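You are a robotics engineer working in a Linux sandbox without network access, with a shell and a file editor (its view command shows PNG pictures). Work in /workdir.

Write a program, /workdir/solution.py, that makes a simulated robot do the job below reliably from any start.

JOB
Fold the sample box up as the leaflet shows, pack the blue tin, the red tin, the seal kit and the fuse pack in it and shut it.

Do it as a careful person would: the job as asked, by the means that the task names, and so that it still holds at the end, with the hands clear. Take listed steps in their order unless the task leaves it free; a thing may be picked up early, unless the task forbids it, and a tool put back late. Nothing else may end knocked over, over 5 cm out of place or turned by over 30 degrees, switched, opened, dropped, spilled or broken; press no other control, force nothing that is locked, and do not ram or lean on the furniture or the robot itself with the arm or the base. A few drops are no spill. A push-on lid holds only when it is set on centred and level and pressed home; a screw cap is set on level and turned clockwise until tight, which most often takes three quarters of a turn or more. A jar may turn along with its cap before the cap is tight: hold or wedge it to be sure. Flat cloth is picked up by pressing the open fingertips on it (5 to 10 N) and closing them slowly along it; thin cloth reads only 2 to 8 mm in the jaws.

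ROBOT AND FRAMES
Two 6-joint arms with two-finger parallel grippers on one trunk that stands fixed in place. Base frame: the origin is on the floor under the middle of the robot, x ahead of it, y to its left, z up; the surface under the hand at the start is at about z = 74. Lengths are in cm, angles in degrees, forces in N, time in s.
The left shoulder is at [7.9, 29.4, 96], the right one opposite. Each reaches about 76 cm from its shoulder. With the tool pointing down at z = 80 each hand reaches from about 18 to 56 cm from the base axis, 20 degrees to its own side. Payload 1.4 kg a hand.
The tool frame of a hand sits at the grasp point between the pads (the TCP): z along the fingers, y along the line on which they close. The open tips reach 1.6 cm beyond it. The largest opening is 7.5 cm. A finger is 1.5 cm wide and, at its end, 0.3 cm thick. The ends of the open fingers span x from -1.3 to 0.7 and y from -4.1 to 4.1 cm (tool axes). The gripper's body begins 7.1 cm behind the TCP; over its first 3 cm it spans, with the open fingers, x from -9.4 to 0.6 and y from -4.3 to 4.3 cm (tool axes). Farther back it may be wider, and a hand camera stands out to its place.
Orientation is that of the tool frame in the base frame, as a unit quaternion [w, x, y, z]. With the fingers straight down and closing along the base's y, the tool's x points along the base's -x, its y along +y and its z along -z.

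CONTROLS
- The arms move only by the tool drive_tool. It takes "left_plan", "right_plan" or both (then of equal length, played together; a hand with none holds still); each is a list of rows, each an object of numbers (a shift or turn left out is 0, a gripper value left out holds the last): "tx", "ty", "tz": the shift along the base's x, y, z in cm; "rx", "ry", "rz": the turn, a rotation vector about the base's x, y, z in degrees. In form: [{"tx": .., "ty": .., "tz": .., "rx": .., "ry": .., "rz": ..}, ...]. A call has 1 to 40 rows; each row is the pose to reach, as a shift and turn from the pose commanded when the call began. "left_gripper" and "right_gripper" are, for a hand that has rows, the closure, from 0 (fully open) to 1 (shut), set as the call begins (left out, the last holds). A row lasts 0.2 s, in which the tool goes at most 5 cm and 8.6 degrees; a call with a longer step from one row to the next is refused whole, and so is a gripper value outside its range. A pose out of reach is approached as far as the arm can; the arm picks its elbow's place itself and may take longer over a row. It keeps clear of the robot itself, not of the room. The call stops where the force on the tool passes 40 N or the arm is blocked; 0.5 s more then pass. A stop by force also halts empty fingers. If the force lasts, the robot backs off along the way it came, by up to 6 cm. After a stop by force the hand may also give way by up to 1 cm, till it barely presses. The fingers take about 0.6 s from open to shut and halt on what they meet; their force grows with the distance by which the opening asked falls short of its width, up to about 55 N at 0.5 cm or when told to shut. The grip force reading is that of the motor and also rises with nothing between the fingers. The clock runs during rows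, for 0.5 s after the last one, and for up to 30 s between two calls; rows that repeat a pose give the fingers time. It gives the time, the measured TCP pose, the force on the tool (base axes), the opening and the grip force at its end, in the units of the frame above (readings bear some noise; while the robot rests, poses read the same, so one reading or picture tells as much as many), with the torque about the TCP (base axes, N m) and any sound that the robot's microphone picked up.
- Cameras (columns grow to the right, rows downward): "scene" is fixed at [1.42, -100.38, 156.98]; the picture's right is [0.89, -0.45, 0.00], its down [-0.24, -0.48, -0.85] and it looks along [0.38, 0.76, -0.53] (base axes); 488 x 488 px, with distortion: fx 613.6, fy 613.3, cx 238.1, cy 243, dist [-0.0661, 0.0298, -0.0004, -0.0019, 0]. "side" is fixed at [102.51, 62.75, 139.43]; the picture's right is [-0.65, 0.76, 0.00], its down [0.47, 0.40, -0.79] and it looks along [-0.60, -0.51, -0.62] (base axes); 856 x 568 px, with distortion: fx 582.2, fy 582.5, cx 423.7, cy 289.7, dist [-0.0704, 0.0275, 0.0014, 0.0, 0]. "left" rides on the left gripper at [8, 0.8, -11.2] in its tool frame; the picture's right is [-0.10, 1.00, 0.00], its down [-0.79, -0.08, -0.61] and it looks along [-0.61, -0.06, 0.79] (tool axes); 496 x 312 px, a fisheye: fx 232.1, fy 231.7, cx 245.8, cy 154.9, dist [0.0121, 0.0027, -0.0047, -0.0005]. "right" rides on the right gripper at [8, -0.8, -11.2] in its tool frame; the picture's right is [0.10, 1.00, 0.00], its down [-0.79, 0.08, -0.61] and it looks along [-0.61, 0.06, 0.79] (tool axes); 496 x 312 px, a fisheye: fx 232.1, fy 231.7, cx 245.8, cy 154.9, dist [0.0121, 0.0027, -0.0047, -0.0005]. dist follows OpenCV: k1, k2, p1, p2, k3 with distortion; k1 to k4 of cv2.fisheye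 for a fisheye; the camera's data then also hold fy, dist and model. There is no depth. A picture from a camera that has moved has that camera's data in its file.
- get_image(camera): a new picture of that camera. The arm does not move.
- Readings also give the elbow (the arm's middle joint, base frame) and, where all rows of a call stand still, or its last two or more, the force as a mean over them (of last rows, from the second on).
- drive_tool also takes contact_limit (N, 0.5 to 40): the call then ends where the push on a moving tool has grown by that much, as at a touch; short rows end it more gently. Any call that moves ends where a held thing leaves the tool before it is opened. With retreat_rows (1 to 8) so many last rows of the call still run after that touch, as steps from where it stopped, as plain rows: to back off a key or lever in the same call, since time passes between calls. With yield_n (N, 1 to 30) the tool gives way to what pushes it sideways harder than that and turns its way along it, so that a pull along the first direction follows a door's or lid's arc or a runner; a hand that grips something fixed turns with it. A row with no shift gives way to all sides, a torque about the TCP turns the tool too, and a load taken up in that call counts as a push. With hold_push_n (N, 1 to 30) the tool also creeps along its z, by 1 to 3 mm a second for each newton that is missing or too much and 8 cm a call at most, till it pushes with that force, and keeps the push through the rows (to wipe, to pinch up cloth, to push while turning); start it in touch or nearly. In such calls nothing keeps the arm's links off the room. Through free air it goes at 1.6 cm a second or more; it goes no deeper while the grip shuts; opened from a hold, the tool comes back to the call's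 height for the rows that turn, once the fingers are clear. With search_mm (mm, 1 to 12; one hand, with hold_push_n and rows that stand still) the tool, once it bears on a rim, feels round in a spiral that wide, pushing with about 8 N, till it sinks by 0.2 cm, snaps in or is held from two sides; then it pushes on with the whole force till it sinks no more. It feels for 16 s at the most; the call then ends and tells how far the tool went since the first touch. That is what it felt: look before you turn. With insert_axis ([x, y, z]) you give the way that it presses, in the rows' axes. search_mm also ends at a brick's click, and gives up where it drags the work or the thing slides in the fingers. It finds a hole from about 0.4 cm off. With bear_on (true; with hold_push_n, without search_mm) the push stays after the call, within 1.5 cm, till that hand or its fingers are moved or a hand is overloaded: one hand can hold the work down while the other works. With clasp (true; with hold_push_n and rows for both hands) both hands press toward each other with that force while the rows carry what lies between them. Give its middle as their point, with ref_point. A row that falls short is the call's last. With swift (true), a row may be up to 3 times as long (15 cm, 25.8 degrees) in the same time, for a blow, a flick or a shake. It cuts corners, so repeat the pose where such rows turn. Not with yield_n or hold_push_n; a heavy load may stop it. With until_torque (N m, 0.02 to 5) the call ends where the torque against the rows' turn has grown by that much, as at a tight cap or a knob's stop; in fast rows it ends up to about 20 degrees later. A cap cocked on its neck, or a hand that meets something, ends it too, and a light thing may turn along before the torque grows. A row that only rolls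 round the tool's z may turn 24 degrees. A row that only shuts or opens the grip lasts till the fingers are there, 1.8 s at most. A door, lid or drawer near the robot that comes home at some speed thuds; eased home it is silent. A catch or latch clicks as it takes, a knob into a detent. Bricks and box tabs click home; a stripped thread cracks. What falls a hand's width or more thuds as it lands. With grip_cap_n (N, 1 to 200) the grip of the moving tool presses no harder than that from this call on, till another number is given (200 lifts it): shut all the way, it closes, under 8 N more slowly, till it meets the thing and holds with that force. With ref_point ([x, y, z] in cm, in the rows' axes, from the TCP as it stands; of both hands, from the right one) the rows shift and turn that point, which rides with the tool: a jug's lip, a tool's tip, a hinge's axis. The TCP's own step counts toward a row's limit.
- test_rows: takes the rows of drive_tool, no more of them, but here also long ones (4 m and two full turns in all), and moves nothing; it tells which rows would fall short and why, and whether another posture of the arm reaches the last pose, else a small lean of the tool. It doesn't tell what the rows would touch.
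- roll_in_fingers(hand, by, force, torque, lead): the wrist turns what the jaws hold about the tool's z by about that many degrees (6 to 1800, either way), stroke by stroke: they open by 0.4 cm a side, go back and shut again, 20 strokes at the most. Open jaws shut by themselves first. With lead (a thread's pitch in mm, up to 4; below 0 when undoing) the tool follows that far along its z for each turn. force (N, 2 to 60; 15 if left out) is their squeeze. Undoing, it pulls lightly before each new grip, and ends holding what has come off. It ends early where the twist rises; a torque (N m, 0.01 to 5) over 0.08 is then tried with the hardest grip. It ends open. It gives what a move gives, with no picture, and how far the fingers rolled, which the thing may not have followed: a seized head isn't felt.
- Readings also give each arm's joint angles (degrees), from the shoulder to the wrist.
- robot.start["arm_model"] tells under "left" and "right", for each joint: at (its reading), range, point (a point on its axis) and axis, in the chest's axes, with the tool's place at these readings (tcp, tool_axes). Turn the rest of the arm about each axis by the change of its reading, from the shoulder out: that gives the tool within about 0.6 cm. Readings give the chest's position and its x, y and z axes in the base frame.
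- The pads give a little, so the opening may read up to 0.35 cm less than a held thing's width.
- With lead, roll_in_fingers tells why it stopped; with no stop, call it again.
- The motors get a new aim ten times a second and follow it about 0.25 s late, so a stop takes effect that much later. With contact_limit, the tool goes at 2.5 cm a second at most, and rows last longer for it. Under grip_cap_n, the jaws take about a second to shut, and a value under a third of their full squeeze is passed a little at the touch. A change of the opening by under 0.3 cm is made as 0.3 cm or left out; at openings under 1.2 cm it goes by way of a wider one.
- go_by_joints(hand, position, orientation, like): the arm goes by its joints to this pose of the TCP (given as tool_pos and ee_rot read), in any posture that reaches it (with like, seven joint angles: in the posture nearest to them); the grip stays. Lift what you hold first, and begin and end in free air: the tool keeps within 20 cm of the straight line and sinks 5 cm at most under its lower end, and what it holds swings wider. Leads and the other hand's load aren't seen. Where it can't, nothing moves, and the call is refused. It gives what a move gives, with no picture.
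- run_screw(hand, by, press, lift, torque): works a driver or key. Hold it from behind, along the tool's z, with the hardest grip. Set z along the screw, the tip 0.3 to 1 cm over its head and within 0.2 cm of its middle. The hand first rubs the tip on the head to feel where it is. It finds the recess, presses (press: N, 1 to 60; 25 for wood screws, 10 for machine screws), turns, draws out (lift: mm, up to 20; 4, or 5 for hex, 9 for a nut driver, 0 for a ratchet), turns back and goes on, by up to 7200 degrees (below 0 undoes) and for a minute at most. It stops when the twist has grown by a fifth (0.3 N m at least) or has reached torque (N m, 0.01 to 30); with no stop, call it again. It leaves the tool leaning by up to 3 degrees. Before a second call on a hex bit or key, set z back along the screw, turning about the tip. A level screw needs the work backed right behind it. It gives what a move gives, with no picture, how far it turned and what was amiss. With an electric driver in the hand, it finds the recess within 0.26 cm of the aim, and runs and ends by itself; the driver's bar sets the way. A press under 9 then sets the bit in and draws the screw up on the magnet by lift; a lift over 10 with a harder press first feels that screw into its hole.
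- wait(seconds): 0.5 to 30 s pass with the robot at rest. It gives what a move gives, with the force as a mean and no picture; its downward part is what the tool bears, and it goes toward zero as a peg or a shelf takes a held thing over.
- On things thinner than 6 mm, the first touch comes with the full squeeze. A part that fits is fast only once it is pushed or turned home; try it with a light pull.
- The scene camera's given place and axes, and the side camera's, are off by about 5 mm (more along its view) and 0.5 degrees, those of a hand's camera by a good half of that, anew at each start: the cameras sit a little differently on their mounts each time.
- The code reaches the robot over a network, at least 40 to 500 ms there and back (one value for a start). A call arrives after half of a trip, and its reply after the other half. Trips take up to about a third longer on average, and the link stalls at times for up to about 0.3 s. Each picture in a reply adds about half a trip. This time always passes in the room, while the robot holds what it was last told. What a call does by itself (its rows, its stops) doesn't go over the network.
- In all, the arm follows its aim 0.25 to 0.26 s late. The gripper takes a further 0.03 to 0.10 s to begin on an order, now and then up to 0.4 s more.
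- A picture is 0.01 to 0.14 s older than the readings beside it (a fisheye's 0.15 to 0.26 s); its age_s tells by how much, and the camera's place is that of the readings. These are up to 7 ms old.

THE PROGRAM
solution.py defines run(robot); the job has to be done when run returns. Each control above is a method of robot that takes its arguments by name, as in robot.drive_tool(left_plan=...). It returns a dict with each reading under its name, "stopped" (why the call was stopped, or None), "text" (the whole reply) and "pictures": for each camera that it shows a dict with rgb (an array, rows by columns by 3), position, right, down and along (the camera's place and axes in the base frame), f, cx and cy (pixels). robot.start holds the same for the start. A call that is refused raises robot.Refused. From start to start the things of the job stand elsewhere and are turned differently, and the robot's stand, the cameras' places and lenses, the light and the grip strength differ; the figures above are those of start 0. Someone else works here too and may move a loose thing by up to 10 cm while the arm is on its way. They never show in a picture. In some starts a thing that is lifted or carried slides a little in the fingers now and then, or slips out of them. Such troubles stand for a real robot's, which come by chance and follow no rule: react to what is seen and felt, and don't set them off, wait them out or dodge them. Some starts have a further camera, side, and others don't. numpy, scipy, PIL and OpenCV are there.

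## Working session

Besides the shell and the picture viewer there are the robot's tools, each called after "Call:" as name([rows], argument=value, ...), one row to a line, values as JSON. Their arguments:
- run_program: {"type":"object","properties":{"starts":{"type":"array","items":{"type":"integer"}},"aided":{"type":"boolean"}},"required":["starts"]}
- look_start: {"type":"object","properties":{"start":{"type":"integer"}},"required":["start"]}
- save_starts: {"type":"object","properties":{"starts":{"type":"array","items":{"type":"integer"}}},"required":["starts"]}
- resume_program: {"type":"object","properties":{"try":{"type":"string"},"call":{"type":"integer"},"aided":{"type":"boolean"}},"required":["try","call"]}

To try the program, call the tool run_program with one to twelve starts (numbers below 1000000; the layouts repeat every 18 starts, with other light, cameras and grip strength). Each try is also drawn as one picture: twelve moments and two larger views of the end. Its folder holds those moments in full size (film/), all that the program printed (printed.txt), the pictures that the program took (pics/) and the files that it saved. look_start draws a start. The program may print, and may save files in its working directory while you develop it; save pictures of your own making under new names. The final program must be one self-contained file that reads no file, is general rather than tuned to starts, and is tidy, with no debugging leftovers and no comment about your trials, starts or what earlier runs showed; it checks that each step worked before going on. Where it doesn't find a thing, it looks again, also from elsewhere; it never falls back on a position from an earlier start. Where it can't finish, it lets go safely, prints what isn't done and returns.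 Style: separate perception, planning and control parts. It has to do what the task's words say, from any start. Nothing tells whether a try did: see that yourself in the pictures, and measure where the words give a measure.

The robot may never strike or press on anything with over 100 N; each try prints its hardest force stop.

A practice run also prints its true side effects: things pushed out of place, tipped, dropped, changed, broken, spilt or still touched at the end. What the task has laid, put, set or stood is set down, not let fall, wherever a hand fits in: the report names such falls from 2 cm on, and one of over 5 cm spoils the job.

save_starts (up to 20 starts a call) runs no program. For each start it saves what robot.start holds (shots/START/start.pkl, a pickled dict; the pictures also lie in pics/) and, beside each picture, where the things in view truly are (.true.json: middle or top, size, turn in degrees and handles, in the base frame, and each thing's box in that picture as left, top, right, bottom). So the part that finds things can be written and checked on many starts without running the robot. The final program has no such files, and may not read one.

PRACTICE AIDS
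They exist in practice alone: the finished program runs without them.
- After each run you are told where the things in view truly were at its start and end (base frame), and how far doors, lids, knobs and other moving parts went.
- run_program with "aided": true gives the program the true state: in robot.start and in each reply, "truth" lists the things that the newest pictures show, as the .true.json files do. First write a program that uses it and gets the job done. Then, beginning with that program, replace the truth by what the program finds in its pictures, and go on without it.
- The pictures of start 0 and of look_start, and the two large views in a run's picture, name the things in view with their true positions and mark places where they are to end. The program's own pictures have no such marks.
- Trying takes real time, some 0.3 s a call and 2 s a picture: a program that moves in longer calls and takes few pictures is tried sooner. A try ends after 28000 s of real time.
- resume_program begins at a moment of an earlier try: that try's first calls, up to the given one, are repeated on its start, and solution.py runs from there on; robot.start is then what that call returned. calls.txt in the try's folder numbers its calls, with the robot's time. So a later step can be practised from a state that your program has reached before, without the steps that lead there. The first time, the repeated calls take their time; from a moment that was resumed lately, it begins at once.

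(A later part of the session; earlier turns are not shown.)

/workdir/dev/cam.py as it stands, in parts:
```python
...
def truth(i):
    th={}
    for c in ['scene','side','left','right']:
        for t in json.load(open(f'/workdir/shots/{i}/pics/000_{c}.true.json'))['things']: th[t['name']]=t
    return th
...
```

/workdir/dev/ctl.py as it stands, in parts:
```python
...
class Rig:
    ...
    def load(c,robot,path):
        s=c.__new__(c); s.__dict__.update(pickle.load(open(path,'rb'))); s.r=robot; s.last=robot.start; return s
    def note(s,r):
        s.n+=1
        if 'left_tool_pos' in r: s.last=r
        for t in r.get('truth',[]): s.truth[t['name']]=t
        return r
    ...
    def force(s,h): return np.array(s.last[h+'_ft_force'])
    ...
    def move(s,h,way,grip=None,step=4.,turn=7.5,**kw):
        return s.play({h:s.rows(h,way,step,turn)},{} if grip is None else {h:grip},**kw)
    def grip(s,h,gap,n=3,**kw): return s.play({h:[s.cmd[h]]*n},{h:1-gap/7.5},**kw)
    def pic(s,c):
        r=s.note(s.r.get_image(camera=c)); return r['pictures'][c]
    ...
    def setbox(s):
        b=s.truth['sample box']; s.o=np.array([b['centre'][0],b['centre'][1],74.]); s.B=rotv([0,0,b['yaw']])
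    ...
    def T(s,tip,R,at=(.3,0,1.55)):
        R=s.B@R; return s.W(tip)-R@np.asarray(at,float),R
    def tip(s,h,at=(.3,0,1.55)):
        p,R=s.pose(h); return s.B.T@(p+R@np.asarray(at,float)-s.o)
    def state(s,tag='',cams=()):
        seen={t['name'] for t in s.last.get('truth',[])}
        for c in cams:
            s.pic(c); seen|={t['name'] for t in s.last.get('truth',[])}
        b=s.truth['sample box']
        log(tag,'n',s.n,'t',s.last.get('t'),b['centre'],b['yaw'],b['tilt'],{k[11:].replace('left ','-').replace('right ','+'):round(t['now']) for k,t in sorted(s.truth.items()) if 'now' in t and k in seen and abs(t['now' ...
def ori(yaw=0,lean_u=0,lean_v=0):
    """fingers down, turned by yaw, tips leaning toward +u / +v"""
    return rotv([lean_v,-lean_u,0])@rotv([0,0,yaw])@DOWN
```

```bash
cd /workdir; cat dev/kin.py dev/model.py dev/cam.py dev/mont.py dev/l.sh
```

```text
import numpy as np
from scipy.spatial.transform import Rotation as Rot
def rotv(v): return Rot.from_rotvec(np.radians(np.asarray(v,float))).as_matrix()
def rvec(R): return np.degrees(Rot.from_matrix(R).as_rotvec())
def R_of(q): return Rot.from_quat([q[1],q[2],q[3],q[0]]).as_matrix()
def q_of(R):
    q=Rot.from_matrix(R).as_quat(); return [float(q[3]),float(q[0]),float(q[1]),float(q[2])]
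DOWN=np.diag([-1.,1,-1])
def axis_rot(a,deg):
    t=np.radians(deg); c,s=np.cos(t),np.sin(t); x,y,z=a; C=1-c
    return np.array([[c+x*x*C,x*y*C-z*s,x*z*C+y*s],[y*x*C+z*s,c+y*y*C,y*z*C-x*s],[z*x*C-y*s,z*y*C+x*s,c+z*z*C]])
class Chain:
    def __init__(s,start,hand):
        m=start['arm_model'][hand]; C=np.array(start['chest axes'],float).T; o=np.array(start['chest position'],float)
        s.idx=[i for i,a in enumerate(m['axis']) if np.linalg.norm(a)>.5]
        s.q0=np.array(m['at'])[s.idx]; s.lim=np.array(m['range'])[s.idx]
        s.pts=np.array(m['point'])[s.idx]@C.T+o; ax=np.array(m['axis'])[s.idx]@C.T; s.ax=ax/np.linalg.norm(ax,axis=1)[:,None]
        s.p0=C@m['tcp']+o; s.R0=Rot.from_matrix(C@np.array(m['tool_axes']).T).as_matrix()
    def fk(s,q,full=False):
        R=np.eye(3); t=np.zeros(3); P=[];A=[]
        for p,a,d in zip(s.pts,s.ax,q-s.q0):
            P.append(R@p+t); A.append(R@a)
            Q=axis_rot(a,d); t=t+R@(p-Q@p); R=R@Q
        p=R@s.p0+t
        return (p,R@s.R0,np.array(P),np.array(A)) if full else (p,R@s.R0)
    def jac(s,q):
        p,R,P,A=s.fk(q,True)
        return p,R,np.vstack([np.cross(A,p-P).T*np.pi/180,A.T])
    def prep(s):
        P=s.pts; s.head0=np.arctan2(*(P[1]-P[0])[1::-1]); f=np.array([np.cos(s.head0),np.sin(s.head0),0])
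        w=P[5]+s.ax[5]*((P[4]-P[5])@s.ax[5]); s.wrist=s.R0.T@(w-s.p0)
        links=np.array([P[2]-P[1],P[3]-P[2],w-P[3]]); s.len=np.linalg.norm(links,axis=1); s.a0=np.arctan2(links@f,links[:,2])%(2*np.pi)
        s.a0[0]=np.arctan2(links[0]@f,links[0,2]); s.r0=(P[1]-P[0])@f
    def ik(s,p,R,q=None):
        if not hasattr(s,'wrist'): s.prep()
        w=p+R@s.wrist-s.pts[0]; head=np.arctan2(w[1],w[0]); f=np.array([np.cos(head),np.sin(head),0])
        a3=np.arctan2(R[:,2]@f,R[2,2])%(2*np.pi); l1,l2,l3=s.len
        r=w@f-s.r0-l3*np.sin(a3); z=w[2]+s.pts[0,2]-s.pts[1,2]-l3*np.cos(a3); d=np.hypot(r,z)
        bend=np.arccos(np.clip((d*d-l1*l1-l2*l2)/(2*l1*l2),-1,1)); a1=np.arctan2(r,z)-np.arctan2(l2*np.sin(bend),l1+l2*np.cos(bend))
        A=np.array([a1,a1+bend,a3])-s.a0; dq=np.degrees(np.r_[((head-s.head0+np.pi)%(2*np.pi)-np.pi)*s.ax[0,2],A[0],np.diff(A),0,0])
        M=(axis_rot(s.ax[0],dq[0])@axis_rot(s.ax[1],dq[1:4].sum())).T@R@s.R0.T
        ang=lambda a,b,n:np.degrees(np.arctan2(np.cross(a,b)@n,a@b))
        dq[4]=ang(s.ax[5],M@s.ax[5],s.ax[4]); dq[5]=ang(M.T@s.ax[4],s.ax[4],s.ax[5])
        q=s.q0+dq; q[5]=(q[5]+180)%360-180
        return q,max(0,d-l1-l2)
    def margin(s,q): return float(np.minimum(q-s.lim[:,0],s.lim[:,1]-q).min())
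import numpy as np, cv2
from kin import *
from cam import project
TH=0.3
def mirror(poly): return [(-u,v) for u,v in poly][::-1]
def sym(half): return half+mirror(half)
# name: parent, point of crease, outward direction, outline (u,v)
PANELS={'base':(None,None,None,sym([(9.65,-9.15),(9.65,9.15)])),
 'front':('base',(0,-9.15),(0,-1),sym([(9.65,-14.07),(9.65,-9.15)])),
 'top':('front',(0,-14.07),(0,-1),sym([(9.4,-14.74),(9.4,-14.07)])),
 'inner':('top',(0,-14.74),(0,-1),sym([(3.6,-19.55),(3.65,-19.85),(6.9,-19.85),(6.95,-19.55),(9.05,-19.55),(9.35,-14.74)])),
 'back':('base',(0,9.15),(0,1),sym([(9.65,9.15),(9.65,14.07)])),
 'lid':('back',(0,14.07),(0,1),sym([(9.2,14.07),(9.2,31.36)])),
 'flap':('lid',(0,31.36),(0,1),sym([(8.65,31.36),(7.55,35.35)]))}
for s,n in ((1,'+'),(-1,'-')):
    f=(lambda p:p) if s>0 else mirror
    PANELS['side'+n]=('base',(9.65*s,0),(s,0),f([(9.65,-8.82),(14.58,-8.82),(14.58,8.82),(9.65,8.82)]))
    PANELS['fear'+n]=('side'+n,(0,-8.82),(0,-1),f([(9.95,-14.9),(13.3,-14.9),(14.4,-12.9),(14.4,-8.82),(9.95,-8.82)]))
    PANELS['bear'+n]=('side'+n,(0,8.82),(0,1),f([(9.95,8.82),(14.4,8.82),(14.4,12.5),(13.4,14.45),(9.95,14.45)]))
    PANELS['wing'+n]=('lid',(9.2*s,0),(s,0),f([(9.2,14.6),(10.4,15.25),(11.8,16.7),(13.3,19.05),(13.3,29.0),(9.2,30.6)]))
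def inside(poly,p):
    poly=np.asarray(poly); a=poly; b=np.roll(poly,-1,0); x=p[:,0,None]; y=p[:,1,None]
    with np.errstate(all='ignore'):
        c=((a[:,1]>y)!=(b[:,1]>y))&(x<(b[:,0]-a[:,0])*(y-a[:,1])/(b[:,1]-a[:,1])+a[:,0])
    return c.sum(1)%2==1
def outline(step=.7):
    P=[];N=[];W=[]
    for n,(_,_,_,poly) in PANELS.items():
        poly=np.array(poly)
        for a,b in zip(poly,np.roll(poly,-1,0)):
            L=np.linalg.norm(b-a); k=int(L/step)
            if k<1: continue
            t=(b-a)/L; nn=np.array([t[1],-t[0]])
            for f in (np.arange(k)+.5)/k: P.append(a+(b-a)*f); N.append(nn); W.append(n)
    P=np.array(P);N=np.array(N);W=np.array(W)
    free=np.ones(len(P),bool)
    for n,(_,_,_,poly) in PANELS.items(): free&=~inside(poly,P+N*.05)&~inside(poly,P+N*.8)
    return P[free],N[free],W[free]
def moved(c,d):
    R=rotv(d[3:]); c=dict(c); c['position']=np.asarray(c['position'])+d[:3]
    for k in ('right','down','along'): c[k]=R@np.asarray(c[k])
    return c
def sample(img,xy): return cv2.remap(img,xy[...,0].astype(np.float32),xy[...,1].astype(np.float32),cv2.INTER_LINEAR,borderValue=np.nan)
def fit_flat(c,ctr,yaw,dbg=None):
    P,N,W=outline(); Rz=rotv([0,0,yaw]); P=np.c_[P,np.full(len(P),TH)]@Rz.T+[ctr[0],ctr[1],74]; N=np.c_[N,0*N[:,0]]@Rz.T
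    rgb=c['rgb'].astype(np.float32); card=cv2.GaussianBlur(rgb[...,0]-rgb[...,2],(0,0),.7); val=cv2.GaussianBlur(rgb.max(2),(0,0),.7)
    d=np.zeros(6)
    for rng in (26,18,10,6,4,3,3):
        cc=moved(c,d); m=project(cc,P); T=np.cross(N,[0,0,1.]); t=project(cc,P+.1*T)-m; n=np.c_[t[:,1],-t[:,0]]; n/=np.linalg.norm(n,axis=1)[:,None]
        n*=np.sign(((project(cc,P+.1*N)-m)*n).sum(1))[:,None]
        s=np.arange(-rng-3,rng+3.1,.5); xy=m[:,None]+n[:,None]*s[None,:,None]
        A=sample(card,xy); V=sample(val,xy)
        g=A[:,4:-8]-A[:,8:-4]; ok=(A[:,:-12]>25)&(A[:,12:]<-5)&(V[:,12:]>60)&(V[:,:-12]>100); g=np.where(ok,np.nan_to_num(g),0)
        k=g.argmax(1); i=np.arange(len(k)); good=(g[i,k]>15)&(k>0)&(k<g.shape[1]-1); k=np.clip(k,1,g.shape[1]-2)
        den=g[i,k-1]-2*g[i,k]+g[i,k+1]; off=s[6:-6][k]+.25*(g[i,k-1]-g[i,k+1])/np.minimum(den,-1e-6)
        tgt=m+n*off[:,None]
        for _ in range(4):
            f=lambda d:((project(moved(c,d),P[good])-tgt[good])*n[good]).sum(1)
            r=f(d); J=np.stack([(f(d+e*.01)-r)/.01 for e in np.eye(6)],1); w=1/(1+(r/(rng/4))**2)
            H=J.T@(J*w[:,None])+np.diag([.3]*3+[.02]*3); d=d-np.linalg.solve(H,J.T@(w*r)+np.diag([.3]*3+[.02]*3)@d)
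    if dbg:
        im=cv2.resize(c['rgb'],None,fx=3,fy=3,interpolation=cv2.INTER_CUBIC)
        for p,gd in zip(project(moved(c,d),P),good): cv2.circle(im,tuple(int(x*16) for x in (p+.5)*3-.5),24,(255,0,0) if gd else (0,0,255),-1,cv2.LINE_AA,4)
        cv2.imwrite(dbg,im[...,::-1])
    return d,H,np.sqrt(np.median(r**2)),good,r,(P,N,W)
import numpy as np, cv2, json, pickle
from PIL import Image
def project(c,P):
    P=np.asarray(P,float)-np.asarray(c['position'])
    x=P@np.asarray(c['right']);y=P@np.asarray(c['down']);z=P@np.asarray(c['along'])
    k=c['dist']
    if c['model']=='fisheye':
        r=np.hypot(x,y)+1e-12; th=np.arctan2(r,z); t2=th*th
        d=th*(1+t2*(k[0]+t2*(k[1]+t2*(k[2]+t2*k[3]))))/r
        a,b=x*d,y*d
    else:
        x=x/z;y=y/z;r2=x*x+y*y; g=1+r2*(k[0]+r2*(k[1]+r2*k[4]))
        a=x*g+2*k[2]*x*y+k[3]*(r2+2*x*x); b=y*g+k[2]*(r2+2*y*y)+2*k[3]*x*y
    return np.stack([c['f']*a+c['cx'],c['fy']*b+c['cy']],-1)
def loadpic(p):
    c=json.load(open(p[:-4]+'.json')); c['rgb']=np.array(Image.open(p).convert('RGB')); return c
def truth(i):
    th={}
    for c in ['scene','side','left','right']:
        for t in json.load(open(f'/workdir/shots/{i}/pics/000_{c}.true.json'))['things']: th[t['name']]=t
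    return th
def start(i): return pickle.load(open(f'/workdir/shots/{i}/start.pkl','rb'))
def rect(c,ctr,yaw,ur,vr,ppc,z=74.3):
    u=np.arange(ur[0],ur[1],1/ppc); v=np.arange(vr[0],vr[1],1/ppc)
    V,U=np.meshgrid(v,u); a=np.radians(yaw)
    P=np.stack([ctr[0]+U*np.cos(a)-V*np.sin(a),ctr[1]+U*np.sin(a)+V*np.cos(a),0*U+z],-1)
    m=project(c,P).astype(np.float32)
    return cv2.remap(c['rgb'],m[...,0],m[...,1],cv2.INTER_CUBIC)
def rays(c,px):
    px=np.asarray(px,float); a=(px[...,0]-c['cx'])/c['f']; b=(px[...,1]-c['cy'])/c['fy']; k=c['dist']
    if c['model']=='fisheye':
        r=np.hypot(a,b)+1e-12; th=r.copy()
        for _ in range(8):
            t2=th*th; th=r/(1+t2*(k[0]+t2*(k[1]+t2*(k[2]+t2*k[3]))))
        x,y,z=a/r*np.sin(th),b/r*np.sin(th),np.cos(th)
    else:
        x,y=a.copy(),b.copy()
        for _ in range(8):
            r2=x*x+y*y; g=1+r2*(k[0]+r2*(k[1]+r2*k[4])); x,y=(a-2*k[2]*x*y-k[3]*(r2+2*x*x))/g,(b-k[2]*(r2+2*y*y)-2*k[3]*x*y)/g
        z=np.ones_like(x)
    d=x[...,None]*np.asarray(c['right'])+y[...,None]*np.asarray(c['down'])+z[...,None]*np.asarray(c['along'])
    return d/np.linalg.norm(d,axis=-1,keepdims=True)
import sys
from PIL import Image, ImageDraw
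def mont(files,cols,w,out,labels=None):
    ims=[Image.open(f).convert('RGB') if isinstance(f,str) else f for f in files]
    h=int(w*ims[0].height/ims[0].width)
    rows=(len(ims)+cols-1)//cols
    M=Image.new('RGB',(cols*w,rows*h))
    for i,im in enumerate(ims):
        im=im.resize((w,h),Image.LANCZOS)
        ImageDraw.Draw(im).text((3,3),labels[i] if labels else str(i),fill=(255,0,0))
        M.paste(im,((i%cols)*w,(i//cols)*h))
    M.save(out)
if __name__=='__main__':
    mont(sys.argv[4:],int(sys.argv[2]),int(sys.argv[3]),sys.argv[1],[f.split('/')[-1] for f in sys.argv[4:]])
d=$(ls -dt /workdir/runs/* | head -1); echo $d; cat $d/log.txt | cut -c1-${1:-260}; ls $d/pics | grep png | grep -v ^000 | sed 's/.png//' | tr '\n' ' '
```

View /workdir/start0/pics/000_side.png

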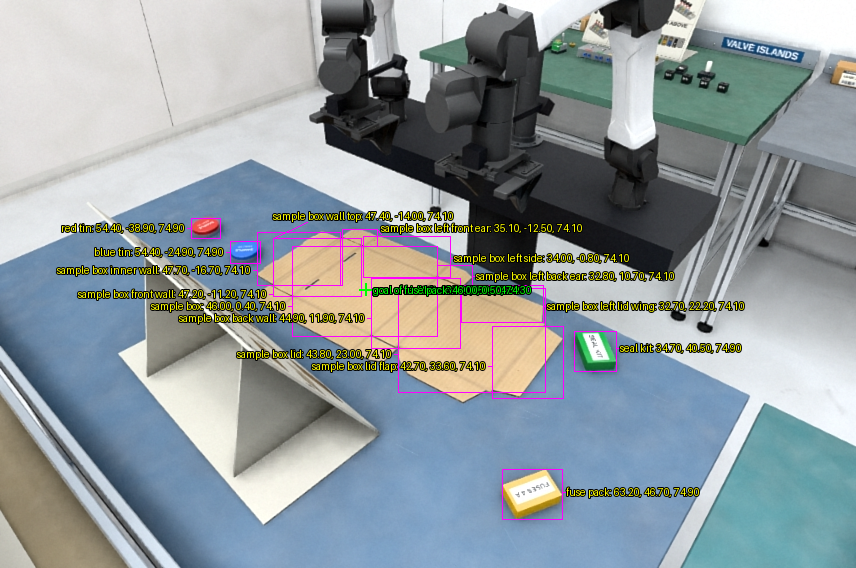

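```bash
cd /workdir/dev; python3 -c "
from cam import *
for i in range(18):
    t=truth(i); b=t['sample box']; print(i,b['centre'][:2],b['yaw'],[(k[:4],v['centre'][:2]) for k,v in t.items() if not k.startswith('sample')])
"; sh l.sh 230
cat > /workdir/solution.py <<'E'
import sys; sys.path.insert(0,'/workdir/dev')
from ctl import *
def run(robot):
    g=Rig.load(robot,'/workdir/runs/008_start6/cal.pkl'); h='right'; v=0
    gap=6.8; R=ori(90,2,0); at=lambda gp:(.6,-gp/2,1.6); ao=lambda gp:(.6,gp/2,1.6)
    def st(t): g.state(f'{t} in {g.tip(h,at(g.gap(h)))} out {g.tip(h,ao(g.gap(h)))} F {g.force(h)} gap {g.gap(h)} {g.last[h+"_finger_force"]}')
    g.move(h,[g.T([-8.3,v,12],R,at(gap)),g.T([-8.3,v,2],R,at(gap))],grip=1-gap/7.5); st('above')
    z=-2.6
    g.move(h,[g.T([-8.3,v,z],R,at(gap))],step=.7); g.pic('side'); st('down')
    g.grip(h,0,n=6,grip_cap_n=9); st('squeeze')
    for phi in (0,3,6,10,15,20,26,32,40):
        t=np.radians(phi); L=g.gap(h)
        g.move(h,[g.T([-8.7,v,z-phi/30],ori(90,-phi,0),at(L))],step=.4,turn=2); st(phi)
    g.pic('side'); g.pic(h)
    g.grip(h,7.5,n=5); st('open')
    g.note(robot.wait(seconds=5)); st('wait')
E
```

```text
0 [46.0, 0.4] 6.0 [('blue', [54.4, -24.9]), ('red ', [54.4, -38.9]), ('seal', [34.7, 40.5]), ('fuse', [63.2, 46.7])]
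1 [33.1, -12.1] 4.0 [('blue', [40.4, -39.5]), ('red ', [28.9, -43.5]), ('seal', [54.9, 21.3]), ('fuse', [35.4, 30.8])]
2 [44.0, -8.6] -5.0 [('blue', [42.9, -35.8]), ('red ', [52.6, -48.8]), ('seal', [70.3, 23.3]), ('fuse', [45.9, 37.9])]
3 [31.2, 0.7] -9.0 [('blue', [50.9, -26.6]), ('red ', [24.0, -24.6]), ('seal', [45.6, 41.1]), ('fuse', [32.9, 53.1])]
4 [40.9, 2.1] 169.0 [('blue', [56.0, -26.7]), ('red ', [28.3, -38.5]), ('seal', [50.0, 26.9]), ('fuse', [29.4, 35.8])]
5 [45.0, 7.1] -4.0 [('blue', [54.8, -21.1]), ('red ', [27.6, -34.6]), ('seal', [62.6, 45.1]), ('fuse', [38.7, 50.0])]
6 [39.1, -6.4] 10.0 [('blue', [49.8, -34.0]), ('red ', [41.3, -41.3]), ('seal', [56.4, 25.5]), ('fuse', [43.1, 35.6])]
7 [45.2, 0.2] 32.0 [('blue', [62.4, -24.5]), ('red ', [34.6, -23.5]), ('seal', [59.5, 39.1]), ('fuse', [45.8, 37.1])]
8 [36.0, -8.8] -2.0 [('blue', [41.6, -39.4]), ('red ', [25.1, -39.5]), ('seal', [55.2, 25.8]), ('fuse', [23.4, 33.8])]
9 [32.8, 6.7] -6.0 [('blue', [58.6, -17.6]), ('red ', [27.9, -31.3]), ('seal', [48.5, 44.2]), ('fuse', [27.2, 48.5])]
10 [41.3, 8.3] -13.0 [('blue', [40.2, -35.4]), ('red ', [51.4, -22.0]), ('seal', [36.4, 56.6]), ('fuse', [27.3, 46.9])]
11 [47.6, -4.5] 13.0 [('blue', [52.3, -41.9]), ('red ', [41.2, -42.6]), ('seal', [54.2, 40.7]), ('fuse', [39.3, 37.9])]
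12 [45.6, -13.4] 23.0 [('blue', [73.0, -28.5]), ('red ', [39.8, -39.3]), ('seal', [51.8, 20.1]), ('fuse', [53.0, 39.2])]
13 [35.5, -8.9] 19.0 [('blue', [61.9, -35.6]), ('red ', [31.3, -37.2]), ('seal', [32.2, 37.8]), ('fuse', [43.1, 34.1])]
14 [33.7, -14.0] 28.0 [('blue', [31.3, -45.6]), ('red ', [51.8, -43.9]), ('seal', [47.9, 15.3]), ('fuse', [52.2, 35.6])]
15 [42.4, 0.7] -5.0 [('blue', [68.7, -15.9]), ('red ', [44.1, -25.5]), ('seal', [46.2, 52.8]), ('fuse', [30.4, 45.5])]
16 [41.0, -14.6] 1.0 [('blue', [43.6, -42.5]), ('red ', [46.3, -52.4]), ('seal', [61.9, 33.5]), ('fuse', [29.4, 23.5])]
17 [37.8, 4.7] -17.0 [('blue', [31.9, -29.3]), ('red ', [45.4, -19.9]), ('seal', [47.6, 48.2]), ('fuse', [31.6, 47.6])]
/workdir/runs/010_start6
above in [-8.24  0.05  2.28] out [-15.03   0.09   2.02] F [0.  0.3 2.3] gap 6.8 0.1 n 20 t 41.2 [39.1, -6.4, 74.1] 10.0 0 {}
down in [-8.18 -0.01  0.23] out [-14.93   0.05  -0.11] F [-4.9 -4.  18.6] gap 6.76 0.0 n 22 t 43.3 [39.1, -6.4, 74.1] 10.0 0 {}
squeeze in [-8.2  -0.    0.23] out [-14.62   0.04  -0.09] F [-4.6 -1.9 17.5] gap 6.43 3.0 n 23 t 45.1 [39.0, -6.4, 74.1] 9.0 0 {}
squeeze in [-8.33 -0.01  0.23] out [-14.58   0.04  -0.06] F [-3.5 -1.2 17.2] gap 6.26 14.1 n 24 t 46.5 [39.0, -6.4, 74.1] 9.0 0 {}
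squeeze in [-8.7   0.03  0.22] out [-14.36   0.07  -0.09] F [-3.8 -0.8 17.9] gap 5.67 6.6 n 25 t 48.0 [39.3, -6.3, 74.1] 10.0 0 {}
0 in [-8.67  0.    0.21] out [-14.34   0.04   0.08] F [-7.  -3.5 17.5] gap 5.67 6.3 n 27 t 49.7 [39.3, -6.3, 74.1] 10.0 0 {'-side': 2}
3 in [-8.64 -0.02  0.2 ] out [-14.31   0.02   0.38] F [-7.7 -2.3 15.6] gap 5.67 5.3 n 28 t 50.9 [39.3, -6.3, 74.1] 10.0 0 {'-side': 6}
6 in [-8.64 -0.01  0.17] out [-14.27   0.02   0.62] F [-4.8 -1.3 14.7] gap 5.65 4.6 n 29 t 52.2 [39.3, -6.3, 74.1] 10.0 0 {'-side': 9}
10 in [-8.6  -0.07  0.15] out [-14.05   0.01   1.02] F [-2.3  2.2 14.7] gap 5.52 0.1 n 30 t 53.6 [39.3, -6.3, 74.1] 10.0 0 {}
15 in [-8.64 -0.09  0.08] out [-13.99  -0.02   1.47] F [-4.4 -2.9 12.9] gap 5.52 0.1 n 31 t 55.1 [39.3, -6.3, 74.1] 10.0 0 {}
20 in [-8.63 -0.12  0.03] out [-13.85  -0.05   1.87] F [-3.  -1.3 10.1] gap 5.54 0.1 n 32 t 56.5 [39.3, -6.3, 74.1] 10.0 0 {}
26 in [-8.75 -0.18 -0.02] out [-13.73  -0.11   2.42] F [-1.6 -2.9  8.2] gap 5.54 0.0 n 33 t 58.1 [39.3, -6.3, 74.1] 10.0 0 {}
32 in [-8.78 -0.27 -0.07] out [-13.47  -0.2    2.88] F [-2.6 -1.8  9.1] gap 5.54 0.0 n 34 t 59.5 [39.3, -6.3, 74.1] 10.0 0 {}
open in [-8.66 -0.23 -0.14] out [-14.85  -0.02   4.  ] F [ 0.   0.3 10.2] gap 7.46 0.1 n 37 t 62.2 [39.3, -6.3, 74.1] 10.0 0 {}
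029_side 034_right 045_side 046_right 
```

Call:
resume_program(try="008_start6", call=19, aided=true)

```text
start 6: the program ran to its end; ended at 75 s after 17 calls; force stops 1, the hardest at 40 N; side effects: sample box is still touched; picture: runs/011_start6/film.png
truly, at the start (base frame, cm): sample box middle [39.1, -6.4, 74.1], turned 10.0 degrees; blue tin middle [49.8, -34.0, 74.9], turned -15.0 degrees; sample box inside top [39.0, -6.2, 74.3], turned 10.0 degrees; red tin middle [41.3, -41.3, 74.9], turned -170.0 degrees; seal kit middle [56.4, 25.5, 74.9], turned 14.0 degrees; fuse pack middle [43.1, 35.6, 74.9], turned 116.0 degrees; sample box inner wall middle [41.9, -23.3, 74.1], turned to 0.0 degrees (shut 90.0, open 0.0); sample box back wall middle [37.1, 5.1, 74.1], turned to -0.0 degrees (shut 90.0, open 0.0); sample box lid middle [35.3, 16.0, 74.1], turned to 0.0 degrees (shut 90.0, open 0.0); sample box wall top middle [41.4, -20.6, 74.1], turned to -0.0 degrees (shut 90.0, open 0.0); sample box left lid wing middle [24.3, 14.5, 74.1], turned to 0.0 degrees (shut 90.0, open 0.0); sample box front wall middle [41.0, -17.9, 74.1], turned to -0.0 degrees (shut 90.0, open 0.0); sample box left back ear middle [25.2, 3.0, 74.1], turned to 0.0 degrees (shut 90.0, open 0.0); sample box left front ear middle [29.1, -20.0, 74.1], turned to -0.0 degrees (shut 90.0, open 0.0); sample box right lid wing middle [46.2, 18.2, 74.1], turned to 0.0 degrees (shut 90.0, open 0.0); sample box lid flap middle [33.5, 26.5, 74.1], turned to 0.0 degrees (shut 90.0, open 0.0)
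truly, at the end (base frame, cm): sample box middle [41.6, -4.6, 74.1], turned 6.0 degrees; blue tin middle [49.8, -34.0, 74.9], turned -15.0 degrees; sample box inside top [41.5, -4.5, 74.3], turned 6.0 degrees; red tin middle [41.3, -41.3, 74.9], turned -170.0 degrees; seal kit middle [56.4, 25.5, 74.9], turned 14.0 degrees; fuse pack middle [43.1, 35.6, 74.9], turned 116.0 degrees; sample box left side middle [29.5, -5.9, 74.4], turned to 6.3 degrees (shut 90.0, open 0.0); sample box left back ear middle [28.3, 5.6, 74.4], turned to 0.0 degrees (shut 90.0, open 0.0); sample box left front ear middle [30.8, -17.6, 74.4], turned to 0.0 degrees (shut 90.0, open 0.0); sample box back wall middle [40.3, 6.9, 74.1], turned to 0.0 degrees (shut 90.0, open 0.0); sample box front wall middle [42.8, -16.2, 74.2], turned to 0.1 degrees (shut 90.0, open 0.0); sample box wall top middle [43.1, -19.0, 74.2], turned to -0.0 degrees (shut 90.0, open 0.0); sample box inner wall middle [43.4, -21.7, 74.2], turned to 0.0 degrees (shut 90.0, open 0.0); sample box right side middle [53.6, -3.3, 74.2], turned to 0.0 degrees (shut 90.0, open 0.0); sample box left lid wing middle [28.0, 17.1, 74.2], turned to 0.0 degrees (shut 90.0, open 0.0); sample box lid flap middle [38.0, 28.6, 74.2], turned to 0.0 degrees (shut 90.0, open 0.0)
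truly, parts that move: sample box inner wall turns from 90 (shut) to 0 (open) degrees: 0 at the start, 0 to 0 on the way, 0 at the end; sample box back wall turns from 90 (shut) to 0 (open) degrees: -0 at the start, -0 to -0 on the way, 0 at the end; sample box lid turns from 90 (shut) to 0 (open) degrees: 0 at the start, 0 to 0 on the way, 0 at the end; sample box wall top turns from 90 (shut) to 0 (open) degrees: -0 at the start, -0 to -0 on the way, -0 at the end; sample box left lid wing turns from 90 (shut) to 0 (open) degrees: 0 at the start, 0 to 0 on the way, 0 at the end; sample box front wall turns from 90 (shut) to 0 (open) degrees: -0 at the start, -0 to 0.1 on the way, 0.1 at the end; sample box left back ear turns from 90 (shut) to 0 (open) degrees: 0 at the start, 0 to 0 on the way, 0 at the end; sample box left front ear turns from 90 (shut) to 0 (open) degrees: -0 at the start, -0 to -0 on the way, 0 at the end
```

```bash
cd /workdir/dev; sh l.sh 230
```

```text
/workdir/runs/011_start6
above in [-8.24  0.05  2.28] out [-15.03   0.09   2.02] F [0.  0.3 2.3] gap 6.8 0.1 n 20 t 41.2 [39.1, -6.4, 74.1] 10.0 0 {}
down in [-8.16 -0.01  0.2 ] out [-14.93   0.03  -0.14] F [-5.6 -4.2 21.3] gap 6.78 0.0 n 22 t 43.5 [39.1, -6.4, 74.1] 10.0 0 {}
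squeeze in [-8.17  0.01  0.2 ] out [-14.59   0.05  -0.13] F [-4.8 -1.4 21.2] gap 6.43 9.9 n 23 t 50.9 [39.0, -6.4, 74.1] 10.0 0 {}
0 in [-8.15 -0.01  0.19] out [-14.58   0.03  -0.07] F [-9.1 -2.  19.1] gap 6.43 9.5 n 24 t 52.1 [39.0, -6.4, 74.1] 10.0 0 {'-side': 1}
3 in [-8.18 -0.02  0.16] out [-14.58   0.01   0.22] F [-6.3 -1.6 17.4] gap 6.4 8.9 n 25 t 53.4 [39.0, -6.4, 74.1] 9.0 0 {'-side': 4}
6 in [-8.14 -0.05  0.15] out [-14.51  -0.     0.58] F [-7.6 -2.  17.9] gap 6.38 7.7 n 26 t 54.8 [39.0, -6.4, 74.1] 9.0 0 {'-side': 9}
10 in [-8.14 -0.08  0.1 ] out [-14.44  -0.05   0.98] F [-5.6 -2.8 17.6] gap 6.36 5.5 n 27 t 56.1 [39.0, -6.4, 74.1] 9.0 0 {'-side': 14}
15 in [-8.32 -0.1   0.03] out [-14.25  -0.05   1.45] F [-0.8  3.7 16.9] gap 6.09 8.9 n 28 t 57.6 [39.1, -6.4, 74.1] 9.0 0 {'-side': 21}
20 in [-8.74  0.06 -0.03] out [-13.07   0.09   1.42] F [-2.2 -2.6 15.7] gap 4.56 0.1 n 29 t 59.7 [38.8, -6.4, 74.1] 9.0 0 {'-side': 6}
26 in [-9.46  0.05 -0.13] out [-10.93   0.07   0.56] F [ 0.3  1.4 13.1] gap 1.62 0.0 n 30 t 61.4 [38.3, -6.5, 74.1] 9.0 0 {'-side': 6}
32 in [-10.02  -0.13  -0.31] out [-10.02  -0.13  -0.31] F [-2.4 -1.5  9.2] gap 0.0 42.7 n 31 t 63.3 [37.9, -6.6, 74.1] 8.0 0 {'-side': 6}
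  TEXT 65.2 ['stops so far: 1, the hardest at 40 N', 'stopped in row 4 (right hand): the force on the tool passed its limit at 40 N (the readings are from after the stop); the commanded pose is now the measured one']
40 in [-9.14  0.57 -0.14] out [-9.14  0.57 -0.14] F [ 3.5  4.1 -0.3] gap 0.0 42.4 n 32 t 65.2 [38.9, -5.8, 74.1] 7.0 0 {'-side': 6}
  TEXT 68.8 ['stops so far: 1, the hardest at 40 N']
open in [-6.2   1.35 -0.24] out [-11.89   2.12   4.42] F [-13.   -6.9  12.1] gap 7.39 0.0 n 35 t 68.8 [41.5, -4.6, 74.1] 6.0 0 {'-side': 6}
wait in [-6.18  1.35 -0.24] out [-11.88   2.12   4.4 ] F [-11.2  -6.5  12.5] gap 7.39 0.1 n 36 t 74.6 [41.6, -4.6, 74.1] 6.0 0 {'-side': 6}
029_side 043_side 044_right 
```

```bash
cat > /workdir/solution.py <<'E'
import sys; sys.path.insert(0,'/workdir/dev')
from ctl import *
def run(robot):
    g=Rig.load(robot,'/workdir/runs/008_start6/cal.pkl'); h='right'; v=0
    at=lambda gp:(.6,-gp/2,1.6); ao=lambda gp:(.6,gp/2,1.6)
    def st(t): g.state(f'{t} in {g.tip(h,at(g.gap(h)))} out {g.tip(h,ao(g.gap(h)))} F {g.force(h)} gap {g.gap(h)} {g.last[h+"_finger_force"]}')
    gap=7.0; R=ori(90,2,0)
    g.move(h,[g.T([-8.3,v,12],R,at(gap))],grip=1-gap/7.5)
    z=-2.6
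    for phis,gp in (((7,14),5.8),((10,20,30,38),5.0),((0,10,20,25),2.5)):
        g.setbox()
        g.move(h,[g.T([-8.3,v,1.5],R,at(gap))],grip=1-gap/7.5); st('above')
        g.move(h,[g.T([-8.3,v,z],R,at(gap))],step=.7); g.pic('side'); st('down')
        g.grip(h,gp,n=3,grip_cap_n=11); st('squeeze')
        for phi in phis:
            g.move(h,[g.T([-8.5,v,z-phi/30],ori(90,-phi,0),at(g.gap(h)))],step=.8,turn=4); st(phi)
        g.pic('side')
        g.move(h,[g.T([-8.3,v,1.5],ori(90,-phi,0),at(g.gap(h)))]); st('up')
        g.grip(h,gap,n=2); st('open')
    g.note(robot.wait(seconds=10)); st('wait')
    g.pic('side'); g.pic(h)
E
```

```text
(no output)
```

Call:
resume_program(try="008_start6", call=19, aided=true)

```text
start 6: the program ran to its end; ended at 110 s after 35 calls; force stops 0; side effects: none; picture: runs/012_start6/film.png
truly, at the start (base frame, cm): sample box middle [39.1, -6.4, 74.1], turned 10.0 degrees; blue tin middle [49.8, -34.0, 74.9], turned -15.0 degrees; sample box inside top [39.0, -6.2, 74.3], turned 10.0 degrees; red tin middle [41.3, -41.3, 74.9], turned -170.0 degrees; seal kit middle [56.4, 25.5, 74.9], turned 14.0 degrees; fuse pack middle [43.1, 35.6, 74.9], turned 116.0 degrees; sample box inner wall middle [41.9, -23.3, 74.1], turned to 0.0 degrees (shut 90.0, open 0.0); sample box back wall middle [37.1, 5.1, 74.1], turned to -0.0 degrees (shut 90.0, open 0.0); sample box lid middle [35.3, 16.0, 74.1], turned to 0.0 degrees (shut 90.0, open 0.0); sample box wall top middle [41.4, -20.6, 74.1], turned to -0.0 degrees (shut 90.0, open 0.0); sample box left lid wing middle [24.3, 14.5, 74.1], turned to 0.0 degrees (shut 90.0, open 0.0); sample box front wall middle [41.0, -17.9, 74.1], turned to -0.0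 degrees (shut 90.0, open 0.0); sample box left back ear middle [25.2, 3.0, 74.1], turned to 0.0 degrees (shut 90.0, open 0.0); sample box left front ear middle [29.1, -20.0, 74.1], turned to -0.0 degrees (shut 90.0, open 0.0); sample box right lid wing middle [46.2, 18.2, 74.1], turned to 0.0 degrees (shut 90.0, open 0.0); sample box lid flap middle [33.5, 26.5, 74.1], turned to 0.0 degrees (shut 90.0, open 0.0)
truly, at the end (base frame, cm): sample box middle [39.1, -6.3, 74.2], turned 9.0 degrees; blue tin middle [49.8, -34.0, 74.9], turned -15.0 degrees; sample box inside top [39.0, -6.2, 74.3], turned 9.0 degrees; red tin middle [41.3, -41.3, 74.9], turned -170.0 degrees; seal kit middle [56.4, 25.5, 74.9], turned 14.0 degrees; fuse pack middle [43.1, 35.6, 74.9], turned 116.0 degrees; sample box left side middle [27.1, -8.3, 74.6], turned to 10.6 degrees (shut 90.0, open 0.0); sample box left back ear middle [25.3, 3.1, 74.6], turned to 0.0 degrees (shut 90.0, open 0.0); sample box left front ear middle [29.0, -19.9, 74.6], turned to 0.0 degrees (shut 90.0, open 0.0); sample box back wall middle [37.2, 5.1, 74.1], turned to -0.0 degrees (shut 90.0, open 0.0); sample box front wall middle [40.9, -17.8, 74.2], turned to 0.1 degrees (shut 90.0, open 0.0); sample box wall top middle [41.4, -20.6, 74.2], turned to -0.0 degrees (shut 90.0, open 0.0); sample box inner wall middle [41.8, -23.3, 74.2], turned to -0.0 degrees (shut 90.0, open 0.0); sample box right side middle [51.0, -4.4, 74.2], turned to 0.1 degrees (shut 90.0, open 0.0); sample box left lid wing middle [24.4, 14.6, 74.2], turned to 0.0 degrees (shut 90.0, open 0.0); sample box right back ear middle [49.1, 7.0, 74.2], turned to 0.0 degrees (shut 90.0, open 0.0)
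truly, parts that move: sample box inner wall turns from 90 (shut) to 0 (open) degrees: 0 at the start, 0 to 0 on the way, -0 at the end; sample box back wall turns from 90 (shut) to 0 (open) degrees: -0 at the start, -0 to -0 on the way, -0 at the end; sample box lid turns from 90 (shut) to 0 (open) degrees: 0 at the start, 0 to 0 on the way, 0 at the end; sample box wall top turns from 90 (shut) to 0 (open) degrees: -0 at the start, -0 to -0 on the way, -0 at the end; sample box left lid wing turns from 90 (shut) to 0 (open) degrees: 0 at the start, 0 to 0 on the way, 0 at the end; sample box front wall turns from 90 (shut) to 0 (open) degrees: -0 at the start, -0 to 0.1 on the way, 0.1 at the end; sample box left back ear turns from 90 (shut) to 0 (open) degrees: 0 at the start, 0 to 0 on the way, 0 at the end; sample box left front ear turns from 90 (shut) to 0 (open) degrees: -0 at the start, -0 to -0 on the way, 0 at the end
```

```bash
cd /workdir/dev; sh l.sh 230
```

```text
/workdir/runs/012_start6
above in [-8.16  0.14  1.81] out [-15.14   0.17   1.54] F [-0.3 -0.5  1.9] gap 6.99 0.0 n 21 t 42.1 [39.1, -6.4, 74.1] 10.0 0 {}
down in [-8.17  0.02  0.2 ] out [-15.13   0.07  -0.15] F [-5.6 -3.1 20.6] gap 6.97 0.0 n 23 t 44.1 [39.1, -6.4, 74.1] 10.0 0 {}
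squeeze in [-8.25  0.03  0.22] out [-14.6    0.05  -0.11] F [-4.8 -1.1 20.2] gap 6.36 9.7 n 24 t 50.9 [39.0, -6.4, 74.1] 9.0 0 {}
7 in [-8.21 -0.02  0.13] out [-14.5    0.     0.76] F [-7.2 -1.3 15.8] gap 6.32 7.0 n 25 t 52.4 [39.0, -6.4, 74.1] 9.0 0 {'-side': 12}
14 in [-8.45 -0.05  0.07] out [-14.16  -0.01   1.4 ] F [-3.7 -0.1 16.1] gap 5.86 0.0 n 26 t 54.1 [39.2, -6.3, 74.1] 10.0 0 {'-side': 1}
up in [-8.69 -0.39  1.12] out [-14.41  -0.37   2.59] F [ 0.6  1.4 -2.8] gap 5.9 0.0 n 28 t 55.9 [39.2, -6.4, 74.1] 10.0 0 {'-side': 1}
open in [-8.03 -0.36  1.12] out [-14.82  -0.33   2.85] F [-0.5  0.6 -1.1] gap 7.01 0.0 n 29 t 57.4 [39.2, -6.4, 74.1] 10.0 0 {'-side': 1}
above in [-8.31 -0.05  1.35] out [-15.32  -0.06   1.15] F [ 4.6  2.8 -1.2] gap 7.01 0.1 n 30 t 58.8 [39.2, -6.4, 74.1] 10.0 0 {'-side': 1}
down in [-8.1   0.01  0.2 ] out [-15.06   0.02  -0.15] F [-6.3 -4.3 21.7] gap 6.97 0.0 n 32 t 60.9 [39.3, -6.4, 74.1] 10.0 0 {'-side': 1}
squeeze in [-8.47 -0.01  0.2 ] out [-14.59   0.03  -0.11] F [-4.3  0.2 20. ] gap 6.13 11.8 n 33 t 67.7 [39.1, -6.4, 74.1] 10.0 0 {'-side': 1}
10 in [-8.42 -0.07  0.07] out [-14.4   -0.06   1.02] F [-6.4 -1.4 16.5] gap 6.05 7.9 n 34 t 69.2 [39.1, -6.4, 74.1] 10.0 0 {'-side': 17}
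20 in [-8.77 -0.11 -0.03] out [-13.5   -0.04   1.64] F [-2.5 -0.5 15.2] gap 5.02 0.0 n 35 t 71.1 [39.2, -6.4, 74.1] 10.0 0 {'-side': 6}
30 in [-8.81 -0.26 -0.24] out [-13.12  -0.14   2.35] F [-3.9 -2.  14.4] gap 5.02 0.0 n 36 t 72.7 [39.2, -6.4, 74.1] 10.0 0 {'-side': 6}
38 in [-8.97 -0.32 -0.27] out [-12.84  -0.14   2.92] F [-2.6 -2.2 11.5] gap 5.02 0.1 n 37 t 73.9 [39.2, -6.4, 74.1] 10.0 0 {'-side': 6}
up in [-8.49 -0.07  1.19] out [-12.44  -0.03   4.31] F [-1.6 -1.1 -1.5] gap 5.04 0.0 n 39 t 75.7 [39.1, -6.4, 74.2] 10.0 0 {'-side': 6}
open in [-7.76 -0.03  0.59] out [-13.22   0.02   4.89] F [ 1.   1.2 -1.4] gap 6.95 0.0 n 40 t 77.1 [39.1, -6.4, 74.2] 10.0 0 {'-side': 6}
above in [-8.3  -0.09  1.32] out [-15.25  -0.04   1.14] F [1.9 2.  2. ] gap 6.95 0.1 n 41 t 79.2 [39.1, -6.4, 74.2] 10.0 0 {'-side': 6}
down in [-8.12  0.05  0.23] out [-15.05   0.06  -0.11] F [-6.1 -4.  21.3] gap 6.93 0.0 n 43 t 81.2 [39.1, -6.4, 74.1] 10.0 0 {'-side': 6}
squeeze in [-8.26  0.03  0.19] out [-14.57   0.04  -0.13] F [-5.5 -1.9 20.7] gap 6.32 8.1 n 44 t 88.0 [39.0, -6.4, 74.1] 9.0 0 {'-side': 6}
0 in [-8.24 -0.    0.17] out [-14.54   0.02   0.01] F [-9.2 -2.3 19.4] gap 6.3 7.5 n 45 t 89.1 [39.1, -6.4, 74.1] 9.0 0 {'-side': 8}
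10 in [-8.48 -0.01  0.1 ] out [-14.27   0.02   1.01] F [-3.   1.  17.2] gap 5.86 10.5 n 46 t 91.0 [39.1, -6.4, 74.1] 9.0 0 {'-side': 21}
20 in [-8.95 -0.01 -0.01] out [-12.98   0.05   1.42] F [ 1.5  4.3 13.3] gap 4.28 0.0 n 47 t 93.0 [39.3, -6.3, 74.1] 9.0 0 {'-side': 11}
25 in [-9.36 -0.04 -0.16] out [-11.73   0.01   0.96] F [-3.9 -2.  14.2] gap 2.62 0.1 n 48 t 94.2 [39.0, -6.3, 74.1] 9.0 0 {'-side': 11}
up in [-8.6  -0.19  1.14] out [-11.01  -0.17   2.3 ] F [ 1.1  2.4 -3.8] gap 2.67 0.1 n 50 t 96.0 [39.1, -6.3, 74.2] 9.0 0 {'-side': 11}
open in [-6.48 -0.11  0.35] out [-12.79  -0.11   3.35] F [-1.2 -0.6 -1.5] gap 6.99 0.0 n 51 t 97.5 [39.1, -6.3, 74.2] 9.0 0 {'-side': 11}
wait in [-6.43 -0.09  0.39] out [-12.75  -0.1    3.37] F [-0.2 -1.  -0.3] gap 6.99 0.1 n 52 t 108.3 [39.1, -6.3, 74.2] 9.0 0 {'-side': 11}
030_side 035_side 041_side 049_side 055_side 063_side 068_side 069_right 
```

```bash
cat > /workdir/solution.py <<'E'
import sys; sys.path.insert(0,'/workdir/dev')
from ctl import *
def run(robot):
    g=Rig.load(robot,'/workdir/runs/008_start6/cal.pkl'); h='right'; v=0
    at=lambda gp:(.6,-gp/2,1.6); ao=lambda gp:(.6,gp/2,1.6)
    def st(t): g.state(f'{t} in {g.tip(h,at(g.gap(h)))} out {g.tip(h,ao(g.gap(h)))} F {g.force(h)} gap {g.gap(h)} {g.last[h+"_finger_force"]}')
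    gap=7.3; R=ori(90,2,0)
    g.move(h,[g.T([-7.8,v,12],R,at(gap))],grip=1-gap/7.5)
    z=-4
    for phis,gp in (((5,10,15,20,25,30,35,40,45),5.0),):
        g.setbox()
        g.move(h,[g.T([-7.8,v,1.5],R,at(gap))],grip=1-gap/7.5); st('above')
        g.move(h,[g.T([-7.8,v,z],R,at(gap))],step=.7); g.pic('side'); st('down')
        g.grip(h,gp,n=3,grip_cap_n=17); st('squeeze')
        for phi in phis:
            g.move(h,[g.T([-7.6,v,z-phi/15],ori(90,-phi,0),at(g.gap(h)))],step=.8,turn=4); st(phi)
            if phi in(15,30): g.pic(h)
        g.pic('side')
        g.move(h,[g.T([-8.3,v,1.5],ori(90,-phi,0),at(g.gap(h)))]); st('up')
        g.grip(h,gap,n=2); st('open')
    g.note(robot.wait(seconds=10)); st('wait')
    g.pic('side'); g.pic(h)
E
```

```text
(no output)
```

Call:
resume_program(try="008_start6", call=19, aided=true)

```text
start 6: the program ran to its end; ended at 81 s after 22 calls; force stops 2, the hardest at 45 N; side effects: sample box is still touched; picture: runs/013_start6/film.png
truly, at the start (base frame, cm): sample box middle [39.1, -6.4, 74.1], turned 10.0 degrees; blue tin middle [49.8, -34.0, 74.9], turned -15.0 degrees; sample box inside top [39.0, -6.2, 74.3], turned 10.0 degrees; red tin middle [41.3, -41.3, 74.9], turned -170.0 degrees; seal kit middle [56.4, 25.5, 74.9], turned 14.0 degrees; fuse pack middle [43.1, 35.6, 74.9], turned 116.0 degrees; sample box inner wall middle [41.9, -23.3, 74.1], turned to 0.0 degrees (shut 90.0, open 0.0); sample box back wall middle [37.1, 5.1, 74.1], turned to -0.0 degrees (shut 90.0, open 0.0); sample box lid middle [35.3, 16.0, 74.1], turned to 0.0 degrees (shut 90.0, open 0.0); sample box wall top middle [41.4, -20.6, 74.1], turned to -0.0 degrees (shut 90.0, open 0.0); sample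 box left lid wing middle [24.3, 14.5, 74.1], turned to 0.0 degrees (shut 90.0, open 0.0); sample box front wall middle [41.0, -17.9, 74.1], turned to -0.0 degrees (shut 90.0, open 0.0); sample box left back ear middle [25.2, 3.0, 74.1], turned to 0.0 degrees (shut 90.0, open 0.0); sample box left front ear middle [29.1, -20.0, 74.1], turned to -0.0 degrees (shut 90.0, open 0.0); sample box right lid wing middle [46.2, 18.2, 74.1], turned to 0.0 degrees (shut 90.0, open 0.0); sample box lid flap middle [33.5, 26.5, 74.1], turned to 0.0 degrees (shut 90.0, open 0.0)
truly, at the end (base frame, cm): sample box middle [42.0, -4.8, 74.1], turned 7.0 degrees; blue tin middle [49.8, -34.0, 74.9], turned -15.0 degrees; sample box inside top [42.0, -4.6, 74.3], turned 7.0 degrees; red tin middle [41.3, -41.3, 74.9], turned -170.0 degrees; seal kit middle [56.4, 25.5, 74.9], turned 14.0 degrees; fuse pack middle [43.1, 35.6, 74.9], turned 116.0 degrees; sample box left side middle [30.0, -6.4, 74.7], turned to 12.2 degrees (shut 90.0, open 0.0); sample box left front ear middle [31.6, -18.0, 74.7], turned to 0.0 degrees (shut 90.0, open 0.0); sample box left back ear middle [28.6, 5.1, 74.7], turned to 0.0 degrees (shut 90.0, open 0.0); sample box front wall middle [43.5, -16.3, 74.2], turned to 0.2 degrees (shut 90.0, open 0.0); sample box back wall middle [40.5, 6.7, 74.1], turned to 0.0 degrees (shut 90.0, open 0.0); sample box wall top middle [43.9, -19.1, 74.2], turned to -0.0 degrees (shut 90.0, open 0.0); sample box inner wall middle [44.2, -21.8, 74.2], turned to -0.0 degrees (shut 90.0, open 0.0); sample box left lid wing middle [28.0, 16.6, 74.2], turned to 0.0 degrees (shut 90.0, open 0.0); sample box right side middle [54.0, -3.2, 74.2], turned to 0.0 degrees (shut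 90.0, open 0.0); sample box lid flap middle [37.7, 28.3, 74.2], turned to 0.0 degrees (shut 90.0, open 0.0)
truly, parts that move: sample box inner wall turns from 90 (shut) to 0 (open) degrees: 0 at the start, 0 to 0 on the way, -0 at the end; sample box back wall turns from 90 (shut) to 0 (open) degrees: -0 at the start, -0 to 0.1 on the way, 0 at the end; sample box lid turns from 90 (shut) to 0 (open) degrees: 0 at the start, 0 to 0 on the way, 0 at the end; sample box wall top turns from 90 (shut) to 0 (open) degrees: -0 at the start, -0 to -0 on the way, -0 at the end; sample box left lid wing turns from 90 (shut) to 0 (open) degrees: 0 at the start, 0 to 0 on the way, 0 at the end; sample box front wall turns from 90 (shut) to 0 (open) degrees: -0 at the start, -0 to 0.2 on the way, 0.2 at the end; sample box left back ear turns from 90 (shut) to 0 (open) degrees: 0 at the start, 0 to 0 on the way, 0 at the end; sample box left front ear turns from 90 (shut) to 0 (open) degrees: -0 at the start, -0 to -0 on the way, 0 at the end
```

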